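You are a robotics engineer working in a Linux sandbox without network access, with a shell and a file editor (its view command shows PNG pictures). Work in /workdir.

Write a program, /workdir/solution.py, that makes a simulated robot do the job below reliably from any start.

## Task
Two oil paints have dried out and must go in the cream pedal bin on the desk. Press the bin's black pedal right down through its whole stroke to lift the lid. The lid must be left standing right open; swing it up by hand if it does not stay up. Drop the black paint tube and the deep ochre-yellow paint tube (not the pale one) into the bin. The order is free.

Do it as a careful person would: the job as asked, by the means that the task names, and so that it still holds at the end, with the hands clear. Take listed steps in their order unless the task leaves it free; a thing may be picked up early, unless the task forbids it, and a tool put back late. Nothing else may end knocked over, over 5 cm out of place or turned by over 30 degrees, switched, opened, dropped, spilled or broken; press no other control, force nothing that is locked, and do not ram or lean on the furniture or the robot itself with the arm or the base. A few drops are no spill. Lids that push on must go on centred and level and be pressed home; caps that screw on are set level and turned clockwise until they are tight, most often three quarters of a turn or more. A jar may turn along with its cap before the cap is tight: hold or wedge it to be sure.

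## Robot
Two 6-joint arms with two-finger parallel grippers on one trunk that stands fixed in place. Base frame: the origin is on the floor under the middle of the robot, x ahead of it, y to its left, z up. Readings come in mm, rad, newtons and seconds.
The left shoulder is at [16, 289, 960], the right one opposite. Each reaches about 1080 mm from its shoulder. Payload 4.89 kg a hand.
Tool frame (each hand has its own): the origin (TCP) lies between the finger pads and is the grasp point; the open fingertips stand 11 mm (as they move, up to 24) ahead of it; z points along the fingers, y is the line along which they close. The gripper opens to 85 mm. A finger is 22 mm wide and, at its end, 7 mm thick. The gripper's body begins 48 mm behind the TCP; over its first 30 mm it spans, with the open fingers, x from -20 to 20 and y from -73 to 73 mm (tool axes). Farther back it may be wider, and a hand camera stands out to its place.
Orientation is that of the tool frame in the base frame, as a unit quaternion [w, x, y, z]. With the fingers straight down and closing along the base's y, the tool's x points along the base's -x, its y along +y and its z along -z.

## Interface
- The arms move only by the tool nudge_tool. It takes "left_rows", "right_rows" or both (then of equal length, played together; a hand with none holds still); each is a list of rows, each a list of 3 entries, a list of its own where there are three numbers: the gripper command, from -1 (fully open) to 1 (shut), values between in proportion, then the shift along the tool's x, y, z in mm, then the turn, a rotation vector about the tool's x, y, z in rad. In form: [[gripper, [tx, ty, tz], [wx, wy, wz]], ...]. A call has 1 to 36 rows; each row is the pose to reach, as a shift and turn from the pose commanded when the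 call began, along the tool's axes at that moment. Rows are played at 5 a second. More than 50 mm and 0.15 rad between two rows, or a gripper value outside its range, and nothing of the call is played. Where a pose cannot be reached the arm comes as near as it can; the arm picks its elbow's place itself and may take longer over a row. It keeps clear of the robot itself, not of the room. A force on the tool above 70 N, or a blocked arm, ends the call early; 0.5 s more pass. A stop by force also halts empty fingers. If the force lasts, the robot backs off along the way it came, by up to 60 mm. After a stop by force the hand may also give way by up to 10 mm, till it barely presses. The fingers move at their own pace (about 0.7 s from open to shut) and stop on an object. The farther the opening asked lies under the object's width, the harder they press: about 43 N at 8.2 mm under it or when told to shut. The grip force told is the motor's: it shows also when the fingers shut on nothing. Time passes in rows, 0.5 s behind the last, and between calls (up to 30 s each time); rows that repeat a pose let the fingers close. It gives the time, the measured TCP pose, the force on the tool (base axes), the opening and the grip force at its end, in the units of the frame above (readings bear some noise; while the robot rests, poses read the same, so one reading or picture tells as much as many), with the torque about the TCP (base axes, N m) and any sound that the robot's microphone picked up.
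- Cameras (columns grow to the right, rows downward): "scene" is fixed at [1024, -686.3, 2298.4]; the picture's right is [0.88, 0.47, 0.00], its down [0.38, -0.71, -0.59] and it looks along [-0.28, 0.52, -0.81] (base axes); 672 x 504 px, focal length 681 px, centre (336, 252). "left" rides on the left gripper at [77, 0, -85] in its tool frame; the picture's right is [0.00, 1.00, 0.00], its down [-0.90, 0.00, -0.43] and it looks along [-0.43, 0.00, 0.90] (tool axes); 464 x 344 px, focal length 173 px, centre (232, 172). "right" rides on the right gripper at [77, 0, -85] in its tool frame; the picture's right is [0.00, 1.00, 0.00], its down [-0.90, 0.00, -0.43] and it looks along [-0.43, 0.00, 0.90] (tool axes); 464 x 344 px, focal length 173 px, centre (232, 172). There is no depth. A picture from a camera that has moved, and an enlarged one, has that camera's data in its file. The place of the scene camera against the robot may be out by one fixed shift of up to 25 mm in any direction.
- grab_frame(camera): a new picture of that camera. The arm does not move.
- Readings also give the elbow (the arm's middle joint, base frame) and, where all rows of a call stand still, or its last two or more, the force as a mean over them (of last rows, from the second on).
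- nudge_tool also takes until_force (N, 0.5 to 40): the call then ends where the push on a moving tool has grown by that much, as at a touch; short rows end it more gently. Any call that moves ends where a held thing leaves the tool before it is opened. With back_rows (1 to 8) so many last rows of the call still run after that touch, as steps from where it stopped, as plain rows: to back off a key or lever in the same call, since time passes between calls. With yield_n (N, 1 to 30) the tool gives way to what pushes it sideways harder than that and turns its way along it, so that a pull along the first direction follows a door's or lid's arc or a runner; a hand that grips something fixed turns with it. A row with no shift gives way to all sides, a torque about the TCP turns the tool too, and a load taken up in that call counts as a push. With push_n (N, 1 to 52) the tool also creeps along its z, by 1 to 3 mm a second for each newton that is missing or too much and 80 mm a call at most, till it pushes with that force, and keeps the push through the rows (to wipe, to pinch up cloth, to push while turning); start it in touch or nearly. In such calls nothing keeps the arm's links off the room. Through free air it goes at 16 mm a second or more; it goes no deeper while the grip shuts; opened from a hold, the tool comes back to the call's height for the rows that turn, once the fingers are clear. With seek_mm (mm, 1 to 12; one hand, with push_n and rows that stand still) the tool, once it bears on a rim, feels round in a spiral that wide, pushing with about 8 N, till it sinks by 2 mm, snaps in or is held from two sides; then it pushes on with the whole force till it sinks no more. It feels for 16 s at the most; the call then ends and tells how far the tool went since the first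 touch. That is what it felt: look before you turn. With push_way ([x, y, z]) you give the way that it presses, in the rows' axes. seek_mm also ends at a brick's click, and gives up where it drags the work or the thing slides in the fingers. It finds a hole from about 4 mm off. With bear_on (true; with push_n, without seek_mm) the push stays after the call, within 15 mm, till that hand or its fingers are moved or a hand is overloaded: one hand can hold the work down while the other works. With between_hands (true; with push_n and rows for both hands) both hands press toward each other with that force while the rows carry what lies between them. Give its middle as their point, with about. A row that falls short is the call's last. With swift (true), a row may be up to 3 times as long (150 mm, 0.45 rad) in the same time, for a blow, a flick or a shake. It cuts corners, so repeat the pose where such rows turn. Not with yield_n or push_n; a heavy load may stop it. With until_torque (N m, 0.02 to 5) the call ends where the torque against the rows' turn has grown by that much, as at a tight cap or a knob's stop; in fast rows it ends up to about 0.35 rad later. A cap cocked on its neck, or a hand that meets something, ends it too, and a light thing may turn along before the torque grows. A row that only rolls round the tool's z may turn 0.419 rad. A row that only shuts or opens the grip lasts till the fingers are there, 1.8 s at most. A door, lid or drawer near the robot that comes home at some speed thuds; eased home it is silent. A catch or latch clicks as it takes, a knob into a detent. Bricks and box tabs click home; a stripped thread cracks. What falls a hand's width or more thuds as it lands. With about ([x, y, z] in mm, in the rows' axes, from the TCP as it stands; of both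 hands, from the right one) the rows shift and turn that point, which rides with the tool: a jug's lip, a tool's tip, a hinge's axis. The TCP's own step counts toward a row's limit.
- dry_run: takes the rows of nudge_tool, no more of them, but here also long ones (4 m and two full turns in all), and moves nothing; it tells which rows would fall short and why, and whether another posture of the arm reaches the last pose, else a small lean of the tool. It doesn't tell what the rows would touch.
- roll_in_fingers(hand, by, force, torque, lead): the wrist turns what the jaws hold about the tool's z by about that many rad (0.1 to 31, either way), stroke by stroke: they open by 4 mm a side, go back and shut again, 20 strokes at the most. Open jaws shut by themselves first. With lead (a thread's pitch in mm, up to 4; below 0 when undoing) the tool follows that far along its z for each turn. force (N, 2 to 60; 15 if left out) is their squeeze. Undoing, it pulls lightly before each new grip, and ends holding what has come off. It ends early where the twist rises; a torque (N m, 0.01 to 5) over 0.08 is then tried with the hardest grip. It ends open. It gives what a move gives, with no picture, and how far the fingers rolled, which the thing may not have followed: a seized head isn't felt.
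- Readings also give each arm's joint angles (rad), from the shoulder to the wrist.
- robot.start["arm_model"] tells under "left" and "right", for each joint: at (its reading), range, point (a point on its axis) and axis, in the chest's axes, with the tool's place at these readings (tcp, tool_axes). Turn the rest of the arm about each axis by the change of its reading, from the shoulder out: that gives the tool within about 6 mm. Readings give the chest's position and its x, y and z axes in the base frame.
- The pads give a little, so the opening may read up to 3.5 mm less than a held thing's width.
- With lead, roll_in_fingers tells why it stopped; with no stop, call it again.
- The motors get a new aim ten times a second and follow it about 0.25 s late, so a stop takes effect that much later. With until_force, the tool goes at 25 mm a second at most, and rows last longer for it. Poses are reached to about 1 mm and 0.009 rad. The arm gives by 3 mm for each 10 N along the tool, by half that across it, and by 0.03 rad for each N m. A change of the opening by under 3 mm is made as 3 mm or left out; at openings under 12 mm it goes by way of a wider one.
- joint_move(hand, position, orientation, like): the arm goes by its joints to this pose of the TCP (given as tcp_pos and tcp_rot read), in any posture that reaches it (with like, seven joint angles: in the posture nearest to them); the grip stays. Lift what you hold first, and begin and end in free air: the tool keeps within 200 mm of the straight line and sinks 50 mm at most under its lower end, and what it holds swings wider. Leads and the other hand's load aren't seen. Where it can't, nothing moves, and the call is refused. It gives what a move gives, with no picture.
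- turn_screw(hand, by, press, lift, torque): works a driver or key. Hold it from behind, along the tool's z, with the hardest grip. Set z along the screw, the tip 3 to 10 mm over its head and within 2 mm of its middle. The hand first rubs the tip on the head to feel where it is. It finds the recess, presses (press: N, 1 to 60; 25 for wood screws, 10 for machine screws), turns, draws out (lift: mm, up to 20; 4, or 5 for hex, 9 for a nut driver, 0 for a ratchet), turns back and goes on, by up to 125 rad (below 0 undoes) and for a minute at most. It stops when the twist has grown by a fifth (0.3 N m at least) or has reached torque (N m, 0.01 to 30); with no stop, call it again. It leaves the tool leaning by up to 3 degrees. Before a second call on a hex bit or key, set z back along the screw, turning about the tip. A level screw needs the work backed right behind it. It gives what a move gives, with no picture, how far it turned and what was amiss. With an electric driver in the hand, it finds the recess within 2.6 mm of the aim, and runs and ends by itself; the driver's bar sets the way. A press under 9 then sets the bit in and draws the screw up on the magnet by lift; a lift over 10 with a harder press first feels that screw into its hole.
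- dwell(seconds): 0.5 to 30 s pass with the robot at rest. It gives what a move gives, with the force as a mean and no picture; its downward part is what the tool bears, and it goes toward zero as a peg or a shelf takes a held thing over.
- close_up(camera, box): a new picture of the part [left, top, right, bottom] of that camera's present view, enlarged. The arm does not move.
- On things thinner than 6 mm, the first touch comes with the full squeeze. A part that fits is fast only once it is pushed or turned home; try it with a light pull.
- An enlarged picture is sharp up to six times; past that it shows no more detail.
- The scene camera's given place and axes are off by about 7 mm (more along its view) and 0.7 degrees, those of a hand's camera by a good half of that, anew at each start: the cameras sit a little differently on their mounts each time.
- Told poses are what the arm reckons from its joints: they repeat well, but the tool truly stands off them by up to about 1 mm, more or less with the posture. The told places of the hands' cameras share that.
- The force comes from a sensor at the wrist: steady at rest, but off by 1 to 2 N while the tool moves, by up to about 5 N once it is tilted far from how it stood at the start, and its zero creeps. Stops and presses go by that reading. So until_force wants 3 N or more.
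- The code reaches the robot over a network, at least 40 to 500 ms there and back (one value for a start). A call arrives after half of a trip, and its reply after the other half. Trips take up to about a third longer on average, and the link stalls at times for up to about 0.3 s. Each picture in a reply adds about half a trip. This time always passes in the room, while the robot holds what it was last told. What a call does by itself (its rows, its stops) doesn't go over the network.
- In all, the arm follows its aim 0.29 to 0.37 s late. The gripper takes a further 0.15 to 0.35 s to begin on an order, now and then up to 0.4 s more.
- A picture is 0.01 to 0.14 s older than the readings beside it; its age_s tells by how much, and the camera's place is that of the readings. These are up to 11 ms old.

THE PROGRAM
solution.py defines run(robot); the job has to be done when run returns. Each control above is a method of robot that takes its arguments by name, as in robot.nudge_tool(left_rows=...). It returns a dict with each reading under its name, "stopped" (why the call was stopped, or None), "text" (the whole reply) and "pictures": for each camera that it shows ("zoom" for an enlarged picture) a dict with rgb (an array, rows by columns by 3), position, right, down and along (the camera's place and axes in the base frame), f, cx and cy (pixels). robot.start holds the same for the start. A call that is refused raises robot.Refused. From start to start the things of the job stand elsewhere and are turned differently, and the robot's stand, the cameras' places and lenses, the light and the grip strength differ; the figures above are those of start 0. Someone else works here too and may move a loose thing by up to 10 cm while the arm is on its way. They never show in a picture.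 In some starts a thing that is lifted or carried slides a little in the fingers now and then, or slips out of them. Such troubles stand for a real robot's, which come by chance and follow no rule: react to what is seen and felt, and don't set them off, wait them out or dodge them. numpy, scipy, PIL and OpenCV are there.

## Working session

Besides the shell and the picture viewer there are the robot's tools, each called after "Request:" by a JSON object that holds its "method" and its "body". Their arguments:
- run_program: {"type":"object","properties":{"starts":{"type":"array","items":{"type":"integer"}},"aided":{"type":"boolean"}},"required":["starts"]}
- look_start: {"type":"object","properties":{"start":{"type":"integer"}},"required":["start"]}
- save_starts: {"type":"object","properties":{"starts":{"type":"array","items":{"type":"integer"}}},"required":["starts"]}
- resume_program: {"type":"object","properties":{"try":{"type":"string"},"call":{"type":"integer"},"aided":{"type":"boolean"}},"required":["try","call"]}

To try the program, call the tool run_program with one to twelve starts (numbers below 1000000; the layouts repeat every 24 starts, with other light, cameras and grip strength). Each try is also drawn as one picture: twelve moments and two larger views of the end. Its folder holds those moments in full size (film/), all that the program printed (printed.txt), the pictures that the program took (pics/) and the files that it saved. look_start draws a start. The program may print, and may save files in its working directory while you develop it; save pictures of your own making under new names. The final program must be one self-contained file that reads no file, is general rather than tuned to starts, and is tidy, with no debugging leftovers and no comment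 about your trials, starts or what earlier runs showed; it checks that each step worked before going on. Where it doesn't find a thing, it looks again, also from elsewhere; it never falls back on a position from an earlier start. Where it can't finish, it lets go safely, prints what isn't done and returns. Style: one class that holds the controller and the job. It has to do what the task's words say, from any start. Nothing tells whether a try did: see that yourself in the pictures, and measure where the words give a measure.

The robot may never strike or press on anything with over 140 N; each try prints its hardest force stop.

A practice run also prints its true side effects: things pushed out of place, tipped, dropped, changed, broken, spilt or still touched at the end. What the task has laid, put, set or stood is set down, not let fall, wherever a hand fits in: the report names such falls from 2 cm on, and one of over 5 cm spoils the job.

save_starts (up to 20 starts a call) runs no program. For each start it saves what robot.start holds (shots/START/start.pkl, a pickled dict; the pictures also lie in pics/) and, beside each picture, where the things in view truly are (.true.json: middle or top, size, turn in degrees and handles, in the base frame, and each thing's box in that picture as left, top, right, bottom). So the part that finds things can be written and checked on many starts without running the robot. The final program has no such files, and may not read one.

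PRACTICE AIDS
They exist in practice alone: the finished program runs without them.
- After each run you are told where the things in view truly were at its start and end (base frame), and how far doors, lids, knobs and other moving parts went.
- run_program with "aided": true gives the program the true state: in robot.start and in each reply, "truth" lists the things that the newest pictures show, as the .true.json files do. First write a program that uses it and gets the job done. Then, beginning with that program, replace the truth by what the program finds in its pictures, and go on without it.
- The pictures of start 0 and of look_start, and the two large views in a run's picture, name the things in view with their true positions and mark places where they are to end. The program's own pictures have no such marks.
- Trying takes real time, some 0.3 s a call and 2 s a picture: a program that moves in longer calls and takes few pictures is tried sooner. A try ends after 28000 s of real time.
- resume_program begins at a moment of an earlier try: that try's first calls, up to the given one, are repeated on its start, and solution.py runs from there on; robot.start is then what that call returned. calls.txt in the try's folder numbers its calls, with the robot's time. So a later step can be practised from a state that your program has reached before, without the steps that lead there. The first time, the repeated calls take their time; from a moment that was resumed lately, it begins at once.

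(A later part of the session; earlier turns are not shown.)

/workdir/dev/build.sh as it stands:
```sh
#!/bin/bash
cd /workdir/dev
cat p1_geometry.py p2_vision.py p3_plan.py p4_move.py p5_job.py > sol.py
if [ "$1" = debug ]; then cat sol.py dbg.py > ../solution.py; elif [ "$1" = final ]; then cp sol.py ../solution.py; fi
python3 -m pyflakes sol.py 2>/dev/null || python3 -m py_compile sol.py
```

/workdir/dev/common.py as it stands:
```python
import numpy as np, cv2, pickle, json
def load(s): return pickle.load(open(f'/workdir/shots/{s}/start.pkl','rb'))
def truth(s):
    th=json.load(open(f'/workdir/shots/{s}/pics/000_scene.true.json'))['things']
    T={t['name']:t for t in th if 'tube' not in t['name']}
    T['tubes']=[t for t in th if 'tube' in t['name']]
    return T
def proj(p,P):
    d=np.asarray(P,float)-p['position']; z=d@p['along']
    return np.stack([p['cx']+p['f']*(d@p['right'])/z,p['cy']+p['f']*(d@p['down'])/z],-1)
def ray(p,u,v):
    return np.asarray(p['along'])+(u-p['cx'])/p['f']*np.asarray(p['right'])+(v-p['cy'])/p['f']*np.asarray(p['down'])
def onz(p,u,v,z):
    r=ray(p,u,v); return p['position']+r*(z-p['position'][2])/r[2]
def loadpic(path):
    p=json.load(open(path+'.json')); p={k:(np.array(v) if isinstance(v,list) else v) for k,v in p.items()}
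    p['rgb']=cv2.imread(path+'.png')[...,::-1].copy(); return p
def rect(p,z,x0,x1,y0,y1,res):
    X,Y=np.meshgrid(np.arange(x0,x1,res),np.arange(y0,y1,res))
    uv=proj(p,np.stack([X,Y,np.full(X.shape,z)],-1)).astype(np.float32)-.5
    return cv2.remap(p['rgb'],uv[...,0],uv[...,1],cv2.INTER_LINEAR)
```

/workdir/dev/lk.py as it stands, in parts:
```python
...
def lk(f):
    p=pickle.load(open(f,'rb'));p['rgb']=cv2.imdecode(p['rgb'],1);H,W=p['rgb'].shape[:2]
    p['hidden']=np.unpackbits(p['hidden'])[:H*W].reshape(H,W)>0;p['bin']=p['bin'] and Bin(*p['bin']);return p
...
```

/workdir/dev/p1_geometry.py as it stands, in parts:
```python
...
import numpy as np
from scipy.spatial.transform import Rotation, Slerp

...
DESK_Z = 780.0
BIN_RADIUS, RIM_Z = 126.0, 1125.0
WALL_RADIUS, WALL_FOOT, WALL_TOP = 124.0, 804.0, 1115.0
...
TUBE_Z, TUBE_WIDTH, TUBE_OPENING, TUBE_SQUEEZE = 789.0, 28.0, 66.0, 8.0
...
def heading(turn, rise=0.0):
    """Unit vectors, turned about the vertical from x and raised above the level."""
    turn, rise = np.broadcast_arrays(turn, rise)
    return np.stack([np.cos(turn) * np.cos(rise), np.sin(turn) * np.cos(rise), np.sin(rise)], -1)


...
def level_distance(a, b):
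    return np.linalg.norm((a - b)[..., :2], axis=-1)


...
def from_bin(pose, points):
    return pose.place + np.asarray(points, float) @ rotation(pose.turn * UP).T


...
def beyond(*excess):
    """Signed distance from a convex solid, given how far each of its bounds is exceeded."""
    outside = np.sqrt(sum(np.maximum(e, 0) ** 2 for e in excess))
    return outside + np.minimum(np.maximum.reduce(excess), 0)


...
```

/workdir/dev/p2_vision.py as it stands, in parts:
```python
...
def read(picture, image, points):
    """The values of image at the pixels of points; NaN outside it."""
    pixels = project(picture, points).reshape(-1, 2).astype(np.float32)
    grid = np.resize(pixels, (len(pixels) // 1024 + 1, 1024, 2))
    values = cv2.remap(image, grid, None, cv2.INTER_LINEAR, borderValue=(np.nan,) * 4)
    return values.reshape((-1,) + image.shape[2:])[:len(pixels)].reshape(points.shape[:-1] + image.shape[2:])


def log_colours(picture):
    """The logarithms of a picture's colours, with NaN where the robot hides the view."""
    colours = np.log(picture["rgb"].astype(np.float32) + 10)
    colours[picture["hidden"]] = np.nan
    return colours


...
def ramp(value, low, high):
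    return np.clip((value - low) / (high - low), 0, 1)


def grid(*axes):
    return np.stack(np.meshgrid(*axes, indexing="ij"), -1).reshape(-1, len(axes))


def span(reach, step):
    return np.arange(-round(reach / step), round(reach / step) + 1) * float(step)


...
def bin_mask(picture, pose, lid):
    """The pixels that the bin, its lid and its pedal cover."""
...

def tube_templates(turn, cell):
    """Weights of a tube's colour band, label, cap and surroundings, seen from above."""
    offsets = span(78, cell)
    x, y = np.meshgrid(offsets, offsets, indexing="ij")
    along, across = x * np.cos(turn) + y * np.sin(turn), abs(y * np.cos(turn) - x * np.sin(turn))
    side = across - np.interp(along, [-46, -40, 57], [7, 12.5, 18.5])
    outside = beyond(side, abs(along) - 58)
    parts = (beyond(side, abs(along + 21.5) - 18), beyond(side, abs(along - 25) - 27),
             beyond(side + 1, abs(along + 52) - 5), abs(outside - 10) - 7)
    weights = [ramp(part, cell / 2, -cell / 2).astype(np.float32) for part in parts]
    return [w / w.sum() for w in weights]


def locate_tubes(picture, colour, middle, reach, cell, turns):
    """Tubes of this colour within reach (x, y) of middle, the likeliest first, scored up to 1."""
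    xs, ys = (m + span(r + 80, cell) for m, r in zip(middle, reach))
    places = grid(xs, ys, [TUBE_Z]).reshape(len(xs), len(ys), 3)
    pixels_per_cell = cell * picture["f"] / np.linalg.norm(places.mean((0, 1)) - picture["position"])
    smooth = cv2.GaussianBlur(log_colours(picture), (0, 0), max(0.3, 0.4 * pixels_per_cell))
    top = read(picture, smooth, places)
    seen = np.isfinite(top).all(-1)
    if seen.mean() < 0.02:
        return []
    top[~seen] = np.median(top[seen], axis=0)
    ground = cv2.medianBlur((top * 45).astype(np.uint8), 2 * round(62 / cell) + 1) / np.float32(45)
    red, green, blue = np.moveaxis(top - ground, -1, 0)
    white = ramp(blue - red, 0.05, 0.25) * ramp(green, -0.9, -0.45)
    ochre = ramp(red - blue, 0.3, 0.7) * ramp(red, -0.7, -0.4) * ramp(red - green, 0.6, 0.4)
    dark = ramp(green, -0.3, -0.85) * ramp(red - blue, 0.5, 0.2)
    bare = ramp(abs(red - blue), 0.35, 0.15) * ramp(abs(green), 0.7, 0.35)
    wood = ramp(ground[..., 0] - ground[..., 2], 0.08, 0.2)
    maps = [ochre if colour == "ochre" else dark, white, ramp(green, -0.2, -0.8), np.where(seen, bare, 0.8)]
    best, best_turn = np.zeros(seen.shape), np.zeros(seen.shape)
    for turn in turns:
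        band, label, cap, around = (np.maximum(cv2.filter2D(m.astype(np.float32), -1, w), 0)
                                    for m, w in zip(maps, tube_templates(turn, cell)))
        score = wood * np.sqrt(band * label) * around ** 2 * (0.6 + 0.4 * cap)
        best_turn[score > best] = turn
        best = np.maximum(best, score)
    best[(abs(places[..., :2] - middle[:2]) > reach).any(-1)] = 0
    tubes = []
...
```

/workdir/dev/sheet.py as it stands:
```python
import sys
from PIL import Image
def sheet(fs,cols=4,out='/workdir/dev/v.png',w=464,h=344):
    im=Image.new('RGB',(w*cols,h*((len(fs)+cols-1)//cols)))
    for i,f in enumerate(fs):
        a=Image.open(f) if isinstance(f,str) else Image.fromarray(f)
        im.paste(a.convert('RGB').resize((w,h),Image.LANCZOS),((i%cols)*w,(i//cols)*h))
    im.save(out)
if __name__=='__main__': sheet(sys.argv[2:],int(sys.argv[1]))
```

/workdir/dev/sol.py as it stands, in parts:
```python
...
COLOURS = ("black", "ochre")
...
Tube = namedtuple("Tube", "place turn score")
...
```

View /workdir/dev/v.png

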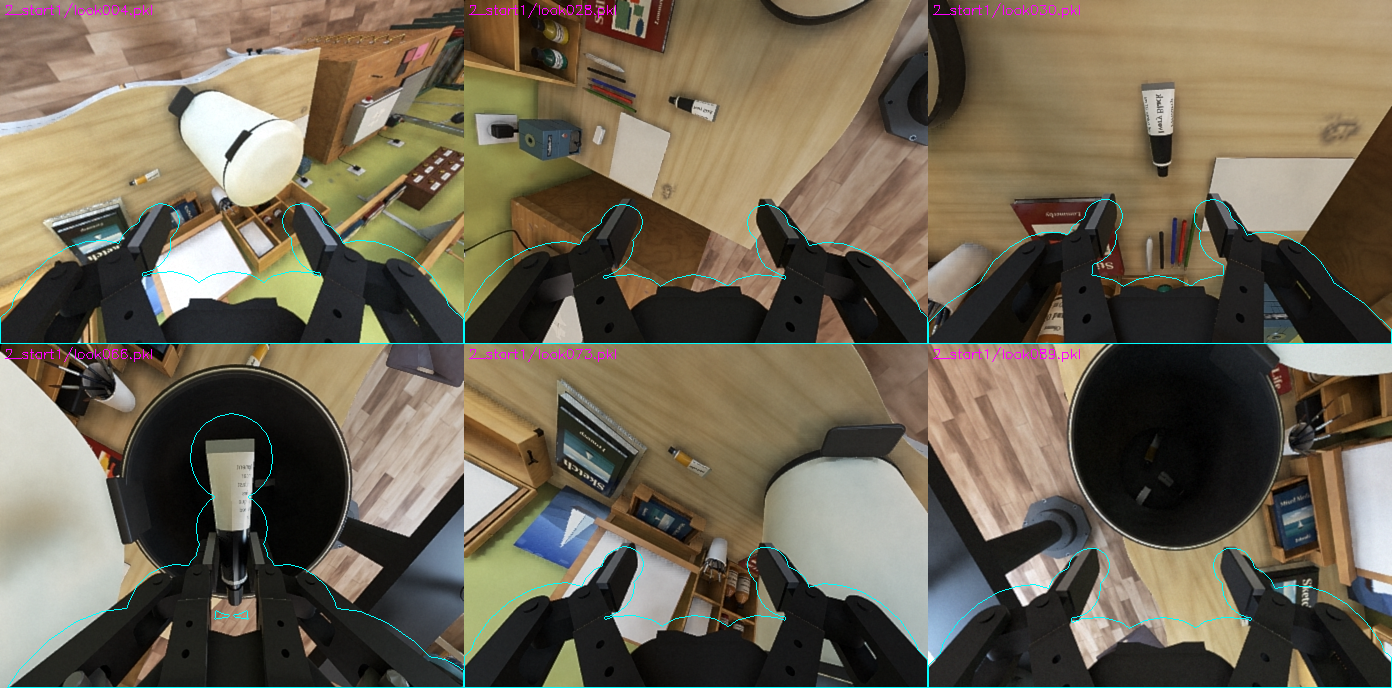

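```bash
cd /workdir/dev; cat > tb.py <<'E'
from lk import *
from common import loadpic
import sys
def contents(picture, pose):
    offsets = span(120, 2)
    x, y = np.meshgrid(offsets, offsets, indexing="ij")
    spots = from_bin(pose, np.stack([x, y, np.full_like(x, 815.)], -1))
    top = cv2.GaussianBlur(read(picture, log_colours(picture), spots), (0, 0), 0.8)
    floor = (np.hypot(x, y) < 106) & ~((x > 35) & (abs(y) < 24)) & np.isfinite(top).all(-1)
    raw=top.copy()
    top[~floor] = np.median(top[floor], axis=0)
    ground = cv2.medianBlur((top * 45).astype(np.uint8), 41) / np.float32(45)
    red, green, blue = np.moveaxis(top - ground, -1, 0)
    return raw, floor & (green > 0.45) & (red - blue < 0.25), floor & (red - blue > 0.45) & (red > 0.2), floor
ims=[]
for f in sorted(glob.glob(f'../runs/{sys.argv[1]}/pics/*zoom.png')):
    p=loadpic(f[:-4]);q=lk(sorted(glob.glob(f.split('/pics/')[0]+'/look*'))[-2]);p['hidden']=np.zeros(p['rgb'].shape[:2],bool)
    c,wh,och,ok=contents(p,q['bin'])
    print(f[-25:-9],och.sum()*4,wh.sum()*4,end='; ')
    im=(np.nan_to_num(np.exp(c)-10)*1.5).clip(0,255);im2=im.copy();im2[och]=(255,0,0);im2[wh]=(0,255,0);im2[~ok]*=.5
    ims+=[im.astype(np.uint8),im2.astype(np.uint8)]
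sheet(ims,8,w=200,h=200)
E
python3 tb.py '012_*'
```

```text
_start0/pics/058 0 1372; _start0/pics/095 780 1136; _start1/pics/091 0 924; _start1/pics/115 612 1604; _start2/pics/049 0 1116; _start3/pics/051 0 768; _start3/pics/074 404 1000; _start4/pics/057 0 944; _start4/pics/082 700 1508; _start5/pics/051 0 712; _start5/pics/075 544 1188; _start6/pics/066 0 528; _start6/pics/087 812 1668; _start7/pics/052 0 928; _start7/pics/079 488 1960; 
```

View /workdir/dev/v.png

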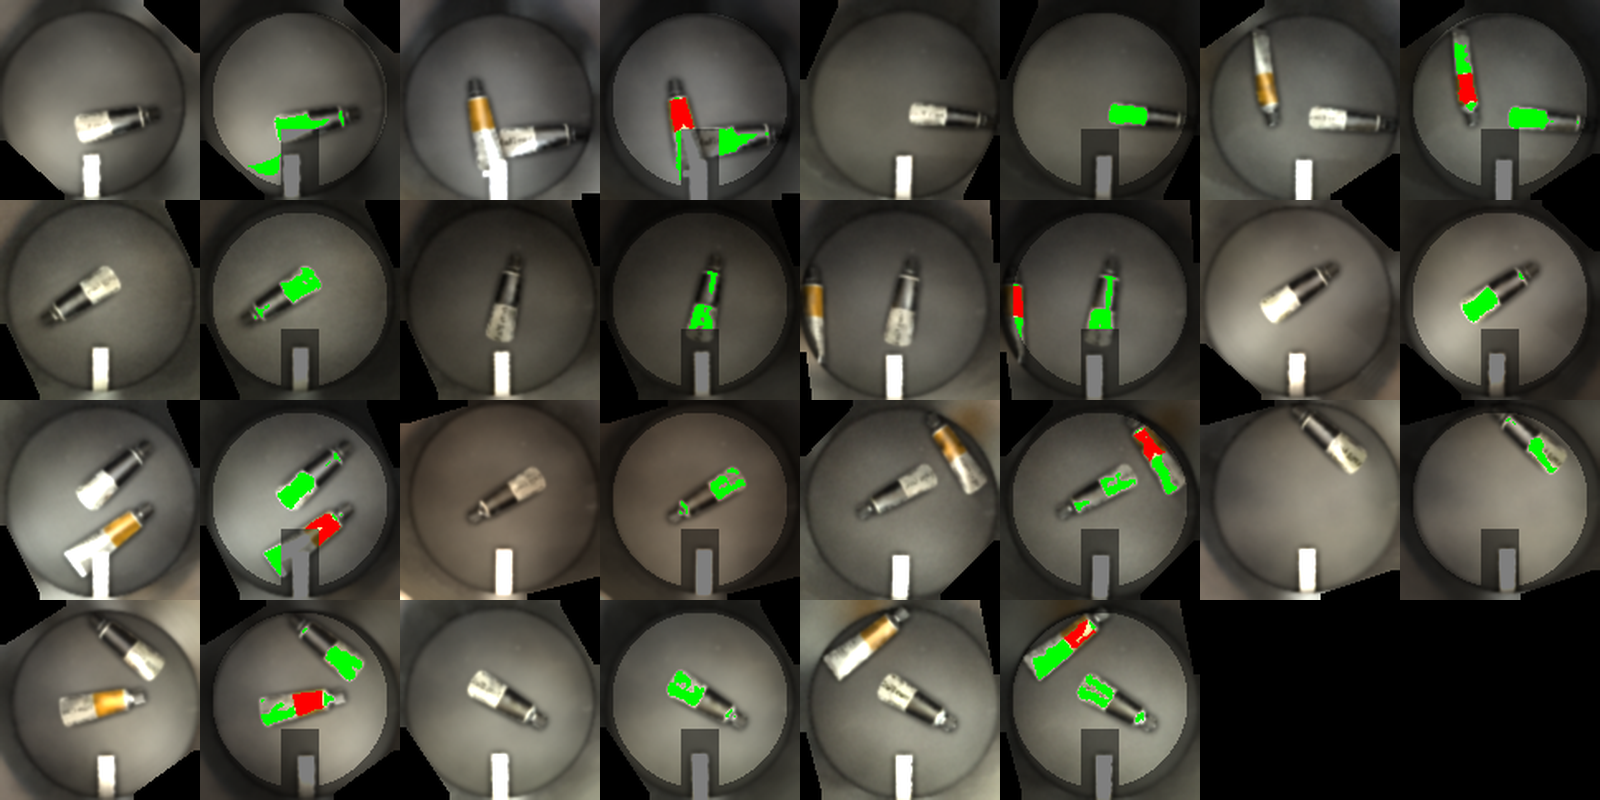

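```bash
cd /workdir/dev; cat > tb.py <<'E'
from lk import *
from common import loadpic
import sys
def contents(picture, pose):
    offsets = span(120, 2)
    x, y = np.meshgrid(offsets, offsets, indexing="ij")
    spots = from_bin(pose, np.stack([x, y, np.full_like(x, 815.)], -1))
    top = cv2.GaussianBlur(read(picture, log_colours(picture), spots), (0, 0), 0.8)
    floor = (np.hypot(x, y) < 102) & ~((x > 45) & (abs(y) < 24)) & np.isfinite(top).all(-1)
    raw=top.copy()
    edges = np.hypot(*np.gradient(top[..., 1])) > 0.06
    red, _, blue = np.moveaxis(top - np.median(top[floor], axis=0), -1, 0)
    return raw, floor & edges, floor & (red - blue > 0.5) & (red > 0.), floor
ims=[]
for f in sorted(glob.glob(f'../runs/{sys.argv[1]}/pics/*zoom.png')):
    p=loadpic(f[:-4]);q=lk(sorted(glob.glob(f.split('/pics/')[0]+'/look*'))[-2]);p['hidden']=np.zeros(p['rgb'].shape[:2],bool)
    c,wh,och,ok=contents(p,q['bin'])
    print(f[-25:-9],och.sum()*4,wh.sum()*4,end='; ')
    im=(np.nan_to_num(np.exp(c)-10)*1.5).clip(0,255);im2=im.copy();im2[wh]=(0,255,0);im2[och]=(255,0,0);im2[~ok]*=.5
    ims+=[im2.astype(np.uint8)]
sheet(ims,8,w=200,h=200)
E
python3 tb.py '012_*'
```

```text
_start0/pics/058 0 4176; _start0/pics/095 936 6264; _start1/pics/091 0 3084; _start1/pics/115 712 6848; _start2/pics/049 0 3784; _start3/pics/051 0 3420; _start3/pics/074 288 4528; _start4/pics/057 0 3740; _start4/pics/082 756 6744; _start5/pics/051 0 3308; _start5/pics/075 608 6096; _start6/pics/066 0 3912; _start6/pics/087 948 7816; _start7/pics/052 0 3720; _start7/pics/079 492 7420; 
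```

View /workdir/dev/v.png

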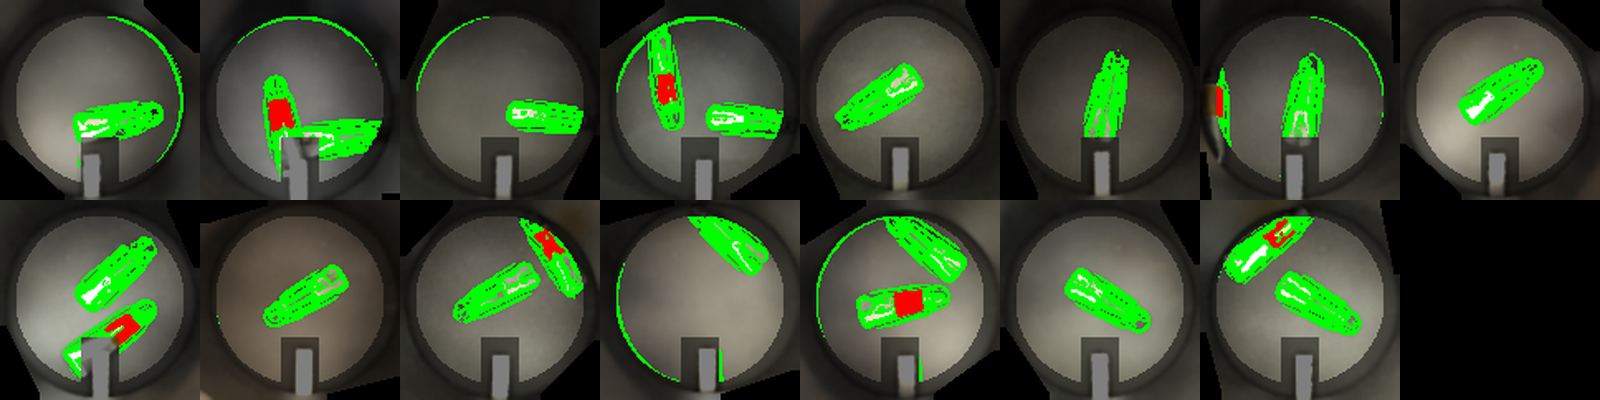

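```bash
cd /workdir/dev; cat > tf.py <<'E'
# scores of true and false tube candidates in all logged hand views
from lk import *
import sys,os
from common import truth
rows=[];ims=[]
for run in sorted(glob.glob('../runs/'+sys.argv[1])):
    n=int(run.split('start')[1])%24
    for f in sorted(glob.glob(run+'/look*.pkl')):
        p=lk(f)
        if p['bin'] is None: continue
        tubes=[t for t in p['truth'] if 'tube' in t['name'] and t['centre'][2]<800]
        if not p['truth']: continue
        p['hidden']=p['hidden']|bin_mask(p,p['bin'],p['lid'])
        for colour in COLOURS:
            for t in locate_tubes(p,colour,700*X,(450,900),4,np.linspace(0,2*np.pi,24,endpoint=False)):
                if t.score<.2: continue
                d=min([level_distance(t.place,np.array(u['centre'])) for u in tubes]+[999])
                pts=t.place+grid(span(60,10),span(60,10),[0.]);g=np.nanmedian(read(p,log_colours(p),pts),0)
                rows.append((colour,p['camera']=='scene',d<35,t.score,g[0]-g[2],g[1]-(g[0]+g[2])/2,g[1],np.linalg.norm(t.place-p['position']),level_distance(t.place,p['bin'].place),f,t))
pickle.dump([r[:-1]+(tuple(r[-1]),) for r in rows],open('tf.pkl','wb'))
for colour in COLOURS:
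  for sc in (0,1):
    for ok in (1,0):
        R=np.array([r[3:9] for r in rows if r[:3]==(colour,sc,ok)])
        if len(R): print(colour,'scene' if sc else 'hand','true' if ok else 'false',len(R),'score',np.percentile(R[:,0],[0,10,50,90,100]).round(2),'r-b',np.percentile(R[:,1],[0,50,100]).round(2),'g',np.percentile(R[:,2],[0,10,50,90,100]).round(3),'dbin',np.percentile(R[:,5],[0,50,100]).round())
E
export OMP_NUM_THREADS=1; time python3 tf.py '01[02]_*'
```

```text
black hand true 55 score [0.21 0.24 0.62 0.83 0.89] r-b [0.32 0.49 0.6 ] g [0.041 0.062 0.077 0.096 0.11 ] dbin [210. 279. 410.]
black hand false 270 score [0.2  0.22 0.29 0.4  0.5 ] r-b [-0.35  0.36  0.99] g [-0.092 -0.028  0.057  0.1    0.201] dbin [ 165.  512. 1044.]
black scene true 51 score [0.2  0.25 0.41 0.75 0.78] r-b [0.37 0.44 0.57] g [0.038 0.053 0.073 0.084 0.096] dbin [226. 276. 362.]
black scene false 122 score [0.2  0.24 0.29 0.37 0.47] r-b [-0.28  0.4   0.74] g [-0.058 -0.015  0.055  0.1    0.247] dbin [ 285.  514. 1021.]
ochre hand true 44 score [0.22 0.27 0.67 0.8  0.86] r-b [0.33 0.42 0.55] g [0.05  0.058 0.081 0.103 0.113] dbin [228. 269. 486.]
ochre hand false 1 score [0.34 0.34 0.34 0.34 0.34] r-b [0.45 0.45 0.45] g [0.077 0.077 0.077 0.077 0.077] dbin [338. 338. 338.]
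ochre scene true 38 score [0.25 0.41 0.58 0.73 0.75] r-b [0.39 0.45 0.6 ] g [0.046 0.059 0.08  0.092 0.102] dbin [235. 270. 520.]
real	4m40.906s
user	4m38.350s
sys	0m2.963s
```

```bash
cd /workdir/dev; cat > tf2.py <<'E'
from lk import *
rows=pickle.load(open('tf.pkl','rb'))
def crop(r):
    p=lk(r[9]);t=Tube(*r[10]);g=grid(span(50,1),span(90,1));P=t.place+g[:,1:]*heading(t.turn)+g[:,:1]*heading(t.turn+np.pi/2)
    im=np.nan_to_num(read(p,p['rgb'].astype(np.float32),P)).reshape(101,181,3).astype(np.uint8)
    cv2.putText(im,f"{r[3]:.2f} d{r[7]:.0f} g{r[5]:.2f}",(2,11),0,.4,(0,0,255) if r[2] else (255,0,0),1);return im
F=sorted([r for r in rows if r[:3]==('black',False,False)],key=lambda r:-r[3])[:40]
T=sorted([r for r in rows if r[:3]==('black',False,True)],key=lambda r:r[3])[:32]
sheet([crop(r) for r in F+T],8,w=181,h=101)
E
python3 tf2.py
```

```text
(no output)
```

View /workdir/dev/v.png

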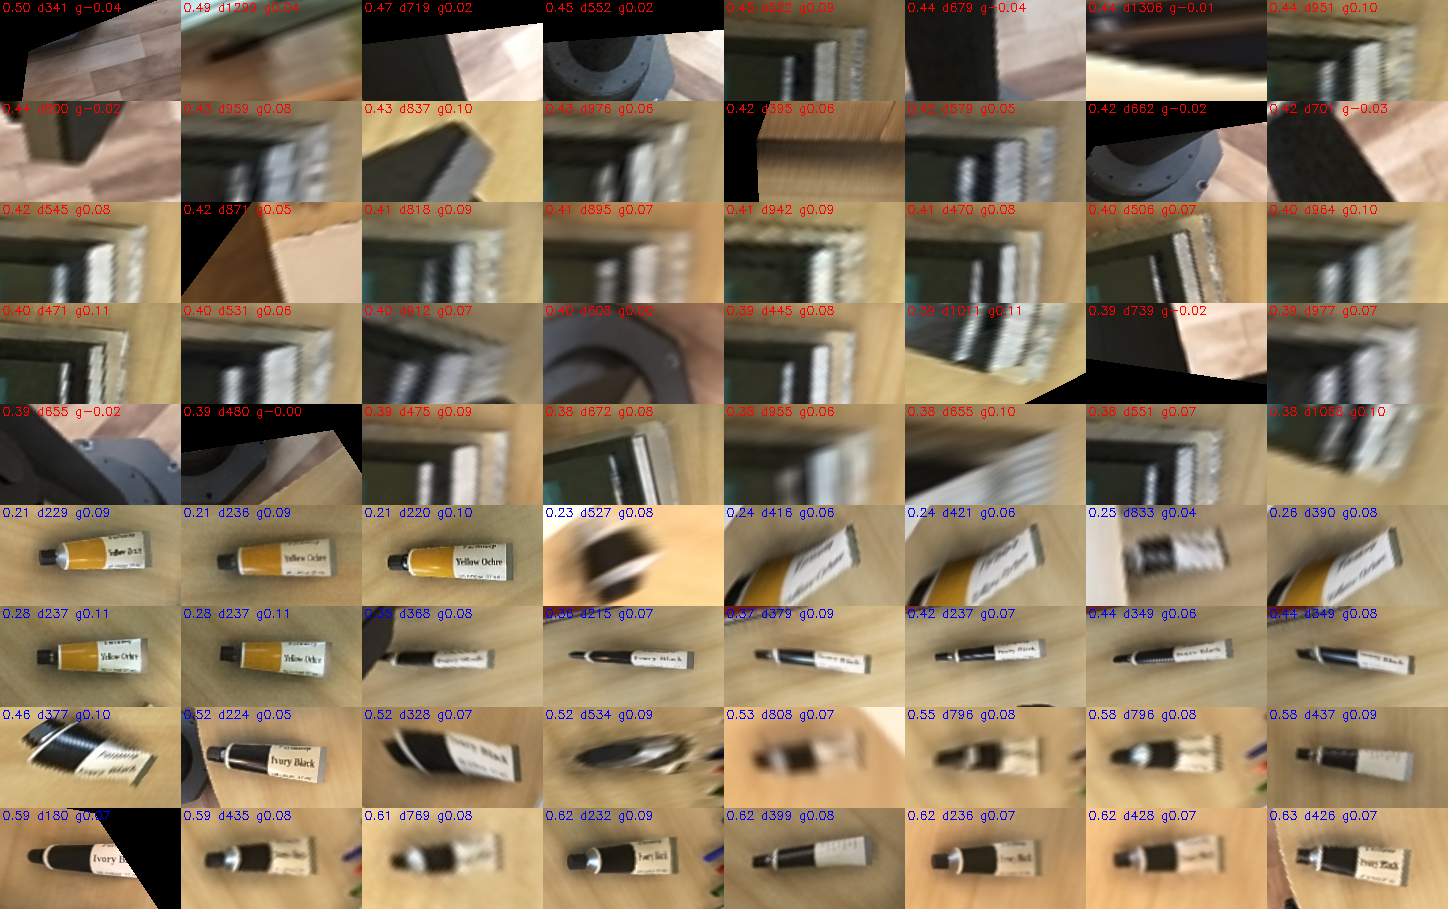

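```bash
cd /workdir/dev; python3 - <<'E'
import re
s=open('p2_vision.py').read()
a=s.index('def tube_templates');
new='''def tube_templates(turn, cell):
    """Weights of a tube's colour band, label, cap, surroundings and flanks, seen from above."""
    x, y = np.meshgrid(span(78, cell), span(78, cell), indexing="ij")
    along, across = x * np.cos(turn) + y * np.sin(turn), y * np.cos(turn) - x * np.sin(turn)
    side = abs(across) - np.interp(along, [-46, -40, 57], [7, 12.5, 18.5])
    band = abs(along + 21.5) - 18
    parts = (beyond(side, band), beyond(side, abs(along - 25) - 27),
             beyond(side + 1, abs(along + 52) - 5), abs(beyond(side, abs(along) - 58) - 10) - 7,
             beyond(abs(across - 28) - 7, band), beyond(abs(across + 28) - 7, band))
    weights = [ramp(part, cell / 2, -cell / 2).astype(np.float32) for part in parts]
    return [w / w.sum() for w in weights]


def weigh(image, weights):
    return cv2.filter2D(image.astype(np.float32), -1, weights)


def locate_tubes(picture, colour, middle, reach, cell, turns):
    """Tubes of this colour within reach (x, y) of middle, the likeliest first, scored up to 1."""
    xs, ys = (m + span(r + 80, cell) for m, r in zip(middle, reach))
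    places = grid(xs, ys, [TUBE_Z]).reshape(len(xs), len(ys), 3)
    cell_pixels = cell * picture["f"] / np.linalg.norm(places.mean((0, 1)) - picture["position"])
    smooth = cv2.GaussianBlur(log_colours(picture), (0, 0), max(0.3, 0.4 * cell_pixels))
    top = read(picture, smooth, places)
    seen = np.isfinite(top).all(-1)
    if seen.mean() < 0.02:
        return []
    top[~seen] = np.median(top[seen], axis=0)
    ground = cv2.medianBlur((top * 45).astype(np.uint8), 2 * round(62 / cell) + 1) / np.float32(45)
    wood = ramp(ground @ [1, 0, -1], 0.08, 0.2) * ramp(ground @ [-0.5, 1, -0.5], -0.05, 0.01)
    red, green, blue = np.moveaxis(top - ground, -1, 0)
    white = ramp(blue - red, 0.05, 0.25) * ramp(green, -0.9, -0.45)
    ochre = ramp(red - blue, 0.3, 0.7) * ramp(red, -0.7, -0.4) * ramp(red - green, 0.6, 0.4)
    black = ramp(green, -0.3, -0.85) * ramp(red - blue, 0.5, 0.2)
    dark = ramp(green, -0.2, -0.8)
    bare = np.where(seen, ramp(abs(red - blue), 0.35, 0.15) * ramp(abs(green), 0.7, 0.35), 0.8)
    best, best_turn = np.zeros(seen.shape), np.zeros(seen.shape)
    for turn in turns:
        band, label, cap, around, *flanks = tube_templates(turn, cell)
        marks = weigh(ochre if colour == "ochre" else black, band) * weigh(white, label)
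        contrast = np.minimum(*(weigh(top[..., 2], flank - band) for flank in flanks))
        score = (wood * np.sqrt(abs(marks)) * weigh(bare, around) ** 2
                 * (0.6 + 0.4 * weigh(dark, cap)) * ramp(contrast, -0.2, 0.45))
        best_turn[score > best] = turn
        best = np.maximum(best, score)
    best[(abs(places[..., :2] - middle[:2]) > reach).any(-1)] = 0
    tubes = []
    for _ in range(3):
        peak = np.unravel_index(best.argmax(), best.shape)
        tubes.append(Tube(places[peak], best_turn[peak], best[peak]))
        best[np.linalg.norm(places - places[peak], axis=-1) < 80] = 0
    return tubes


def area_in_bin(picture, pose, colour):
    """The area on the bin's floor that is ochre, or for black that is covered by anything."""
    x, y = np.meshgrid(span(120, 2), span(120, 2), indexing="ij")
    spots = from_bin(pose, np.stack([x, y, np.full_like(x, FLOOR_Z)], -1))
    top = cv2.GaussianBlur(read(picture, log_colours(picture), spots), (0, 0), 0.8)
    lever = (x > 45) & (abs(y) < 26)
    floor = (np.hypot(x, y) < 108) & ~lever & np.isfinite(top).all(-1)
    if floor.mean() < 0.1:
        return 0
    if colour == "ochre":
        red, _, blue = np.moveaxis(top - np.median(top[floor], axis=0), -1, 0)
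        marks = (red - blue > 0.5) & (red > 0)
    else:
        edges = np.hypot(*np.gradient(top[..., 1])) > 0.06
        marks = binary_opening(binary_closing(edges, np.ones((3, 3))), np.ones((7, 7)))
    return 4 * (marks & floor).sum()
'''
open('p2_vision.py','w').write(s[:a]+new)
s=open('p1_geometry.py').read()
s=s.replace("from scipy.spatial","from scipy.ndimage import binary_closing, binary_opening\nfrom scipy.spatial")
s=s.replace("BIN_RADIUS, RIM_Z = 126.0, 1125.0","BIN_RADIUS, FLOOR_Z, RIM_Z = 126.0, 815.0, 1125.0")
open('p1_geometry.py','w').write(s)
E
./build.sh; cat > tb.py <<'E'
from lk import *
from common import loadpic
import sys
for f in sorted(glob.glob(f'../runs/{sys.argv[1]}/pics/*zoom.png')):
    p=loadpic(f[:-4]);q=lk(sorted(glob.glob(f.split('/pics/')[0]+'/look*'))[-2]);p['hidden']=np.zeros(p['rgb'].shape[:2],bool)
    print(f[-25:-9],[area_in_bin(p,q['bin'],c) for c in COLOURS],p['rgb'].shape,end='; ')
E
export OMP_NUM_THREADS=1; python3 tb.py '012_*'; time python3 tf.py '012_*'; python3 tf2.py
```

```text
_start0/pics/058 [np.int64(3056), np.int64(0)] (344, 464, 3); _start0/pics/095 [np.int64(6252), np.int64(932)] (344, 464, 3); _start1/pics/091 [np.int64(2752), np.int64(0)] (344, 464, 3); _start1/pics/115 [np.int64(7152), np.int64(712)] (344, 464, 3); _start2/pics/049 [np.int64(3592), np.int64(0)] (344, 464, 3); _start3/pics/051 [np.int64(3644), np.int64(0)] (344, 464, 3); _start3/pics/074 [np.int64(4984), np.int64(504)] (344, 464, 3); _start4/pics/057 [np.int64(3524), np.int64(0)] (344, 464, 3); _start4/pics/082 [np.int64(6456), np.int64(748)] (344, 464, 3); _start5/pics/051 [np.int64(3720), np.int64(0)] (344, 464, 3); _start5/pics/075 [np.int64(7408), np.int64(632)] (344, 464, 3); _start6/pics/066 [np.int64(3900), np.int64(0)] (344, 464, 3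); _start6/pics/087 [np.int64(8232), np.int64(948)] (344, 464, 3); _start7/pics/052 [np.int64(4012), np.int64(0)] (344, 464, 3); _start7/pics/079 [np.int64(8692), np.int64(496)] (344, 464, 3); black hand true 39 score [0.21 0.26 0.62 0.81 0.89] r-b [0.35 0.51 0.6 ] g [0.053 0.068 0.079 0.098 0.11 ] dbin [210. 287. 410.]
black hand false 126 score [0.2  0.21 0.27 0.38 0.49] r-b [-0.49  0.36  0.92] g [-0.042 -0.013  0.06   0.101  0.285] dbin [165. 483. 910.]
black scene true 44 score [0.24 0.25 0.38 0.75 0.78] r-b [0.37 0.48 0.57] g [0.038 0.051 0.076 0.089 0.096] dbin [226. 276. 406.]
black scene false 55 score [0.2  0.21 0.23 0.36 0.42] r-b [-0.51  0.42  0.76] g [-0.05  -0.003  0.047  0.078  0.214] dbin [ 318.  526. 1010.]
ochre hand true 32 score [0.23 0.31 0.63 0.78 0.86] r-b [0.35 0.44 0.55] g [0.05  0.055 0.088 0.107 0.113] dbin [228. 291. 412.]
ochre hand false 1 score [0.33 0.33 0.33 0.33 0.33] r-b [0.43 0.43 0.43] g [0.098 0.098 0.098 0.098 0.098] dbin [333. 333. 333.]
ochre scene true 29 score [0.4  0.41 0.51 0.72 0.72] r-b [0.39 0.48 0.6 ] g [0.046 0.058 0.08  0.09  0.102] dbin [235. 278. 411.]
real	5m34.177s
user	5m31.468s
sys	0m3.052s
```

View /workdir/dev/v.png

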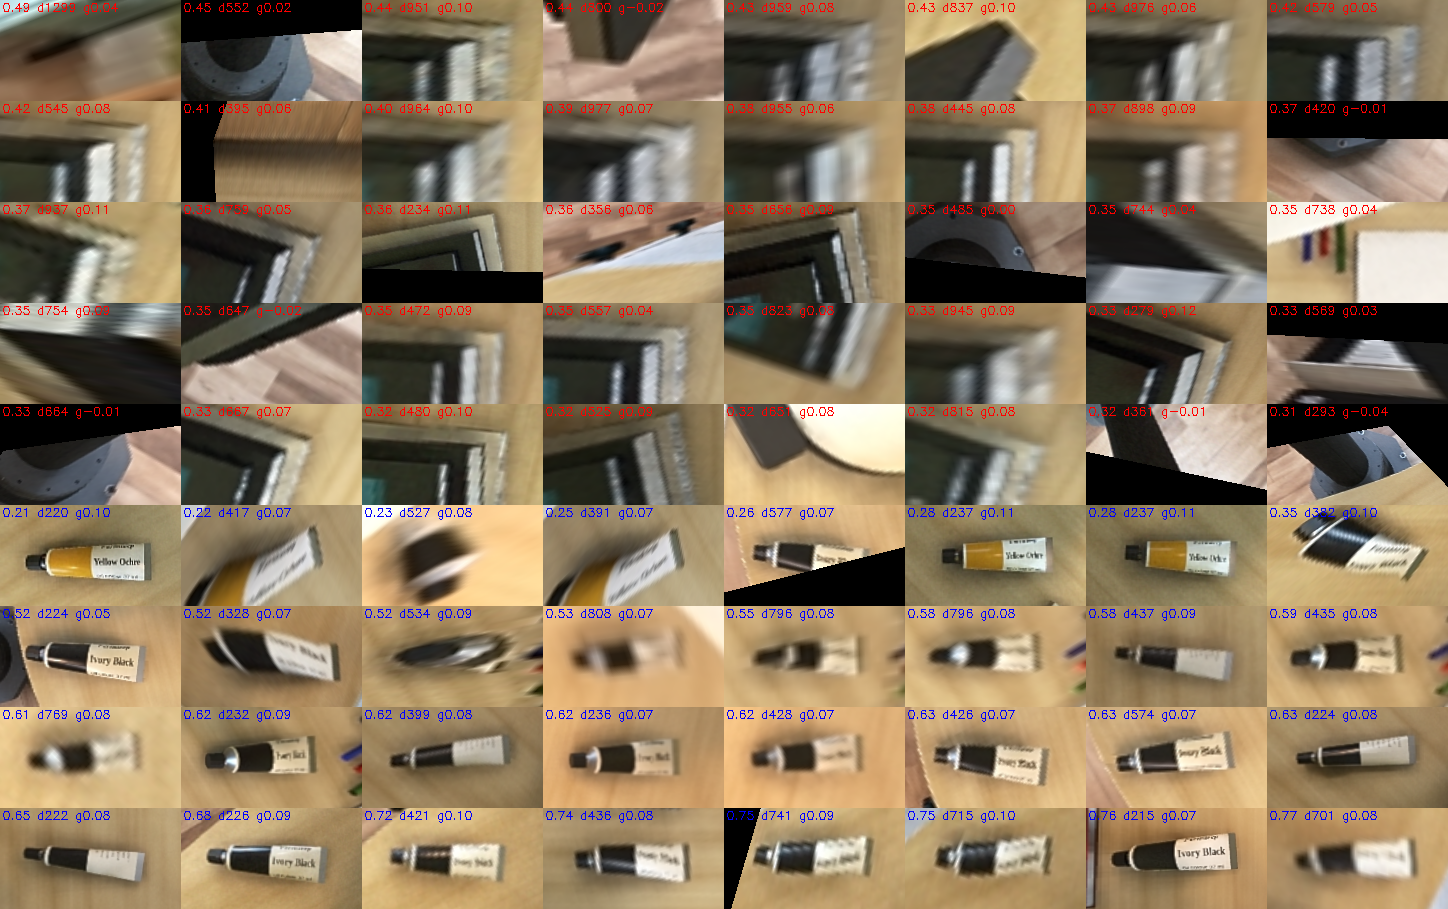

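```bash
cd /workdir/dev; python3 - <<'E'
s=open('p2_vision.py').read()
s=s.replace('''    """Weights of a tube's colour band, label, cap, surroundings and flanks, seen from above."""''','''    """Weights of a tube's colour band, label, cap and surroundings, seen from above."""''')
s=s.replace('''    band = abs(along + 21.5) - 18
    parts = (beyond(side, band), beyond(side, abs(along - 25) - 27),
             beyond(side + 1, abs(along + 52) - 5), abs(beyond(side, abs(along) - 58) - 10) - 7,
             beyond(abs(across - 28) - 7, band), beyond(abs(across + 28) - 7, band))
''','''    parts = (beyond(side, abs(along + 21.5) - 18), beyond(side, abs(along - 25) - 27),
             beyond(side + 1, abs(along + 52) - 5), abs(beyond(side, abs(along) - 58) - 10) - 7)
''')
s=s.replace('''        band, label, cap, around, *flanks = tube_templates(turn, cell)
''','''        band, label, cap, around = tube_templates(turn, cell)
''')
s=s.replace('''        contrast = np.minimum(*(weigh(top[..., 2], flank - band) for flank in flanks))
''','''        unevenness = np.sqrt(abs(weigh(ground[..., 1] ** 2, around) - weigh(ground[..., 1], around) ** 2))
''')
s=s.replace("ramp(contrast, -0.2, 0.45))","ramp(unevenness, 0.6, 0.15))")
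open('p2_vision.py','w').write(s)
E
./build.sh; cat > tf3.py <<'E'
from lk import *
rows=pickle.load(open('tf.pkl','rb'));out=[]
for r in rows:
    if r[3]<.27 and not r[2]:continue
    p=lk(r[9]);p['hidden']=p['hidden']|bin_mask(p,p['bin'],p['lid']);t=Tube(*r[10])
    u=locate_tubes(p,r[0],t.place,(60,60),4,np.linspace(0,2*np.pi,24,endpoint=False))[0]
    out.append(r[:3]+(u.score,)+r[4:10]+(tuple(u),r[3]))
pickle.dump(out,open('tf3.pkl','wb'))
for colour in COLOURS:
  for sc in (0,1):
    for ok in (1,0):
        R=np.array([(r[3],r[11]) for r in out if r[:3]==(colour,sc,ok)])
        if len(R): print(colour,'scene' if sc else 'hand',ok,len(R),np.percentile(R[:,0],[0,10,50,90,100]).round(2),'before',np.percentile(R[:,1],[0,10,50,90,100]).round(2))
E
export OMP_NUM_THREADS=1; time python3 tf3.py; sed -i "s/'tf.pkl'/'tf3.pkl'/; s/\[:40\]/[:16]/; s/\[:32\]/[:24]/" tf2.py; python3 tf2.py
```

```text
black hand 1 39 [0.21 0.27 0.62 0.81 0.89] before [0.21 0.26 0.62 0.81 0.89]
black hand 0 61 [0.   0.11 0.28 0.36 0.46] before [0.27 0.28 0.33 0.43 0.49]
black scene 1 44 [0.23 0.25 0.4  0.75 0.78] before [0.24 0.25 0.38 0.75 0.78]
black scene 0 17 [0.06 0.12 0.17 0.44 0.47] before [0.27 0.27 0.35 0.39 0.42]
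ochre hand 1 32 [0.25 0.4  0.67 0.79 0.86] before [0.23 0.31 0.63 0.78 0.86]
ochre hand 0 1 [0.28 0.28 0.28 0.28 0.28] before [0.33 0.33 0.33 0.33 0.33]
ochre scene 1 29 [0.41 0.41 0.57 0.72 0.75] before [0.4  0.41 0.51 0.72 0.72]
real	0m29.480s
user	0m29.058s
sys	0m0.376s
```

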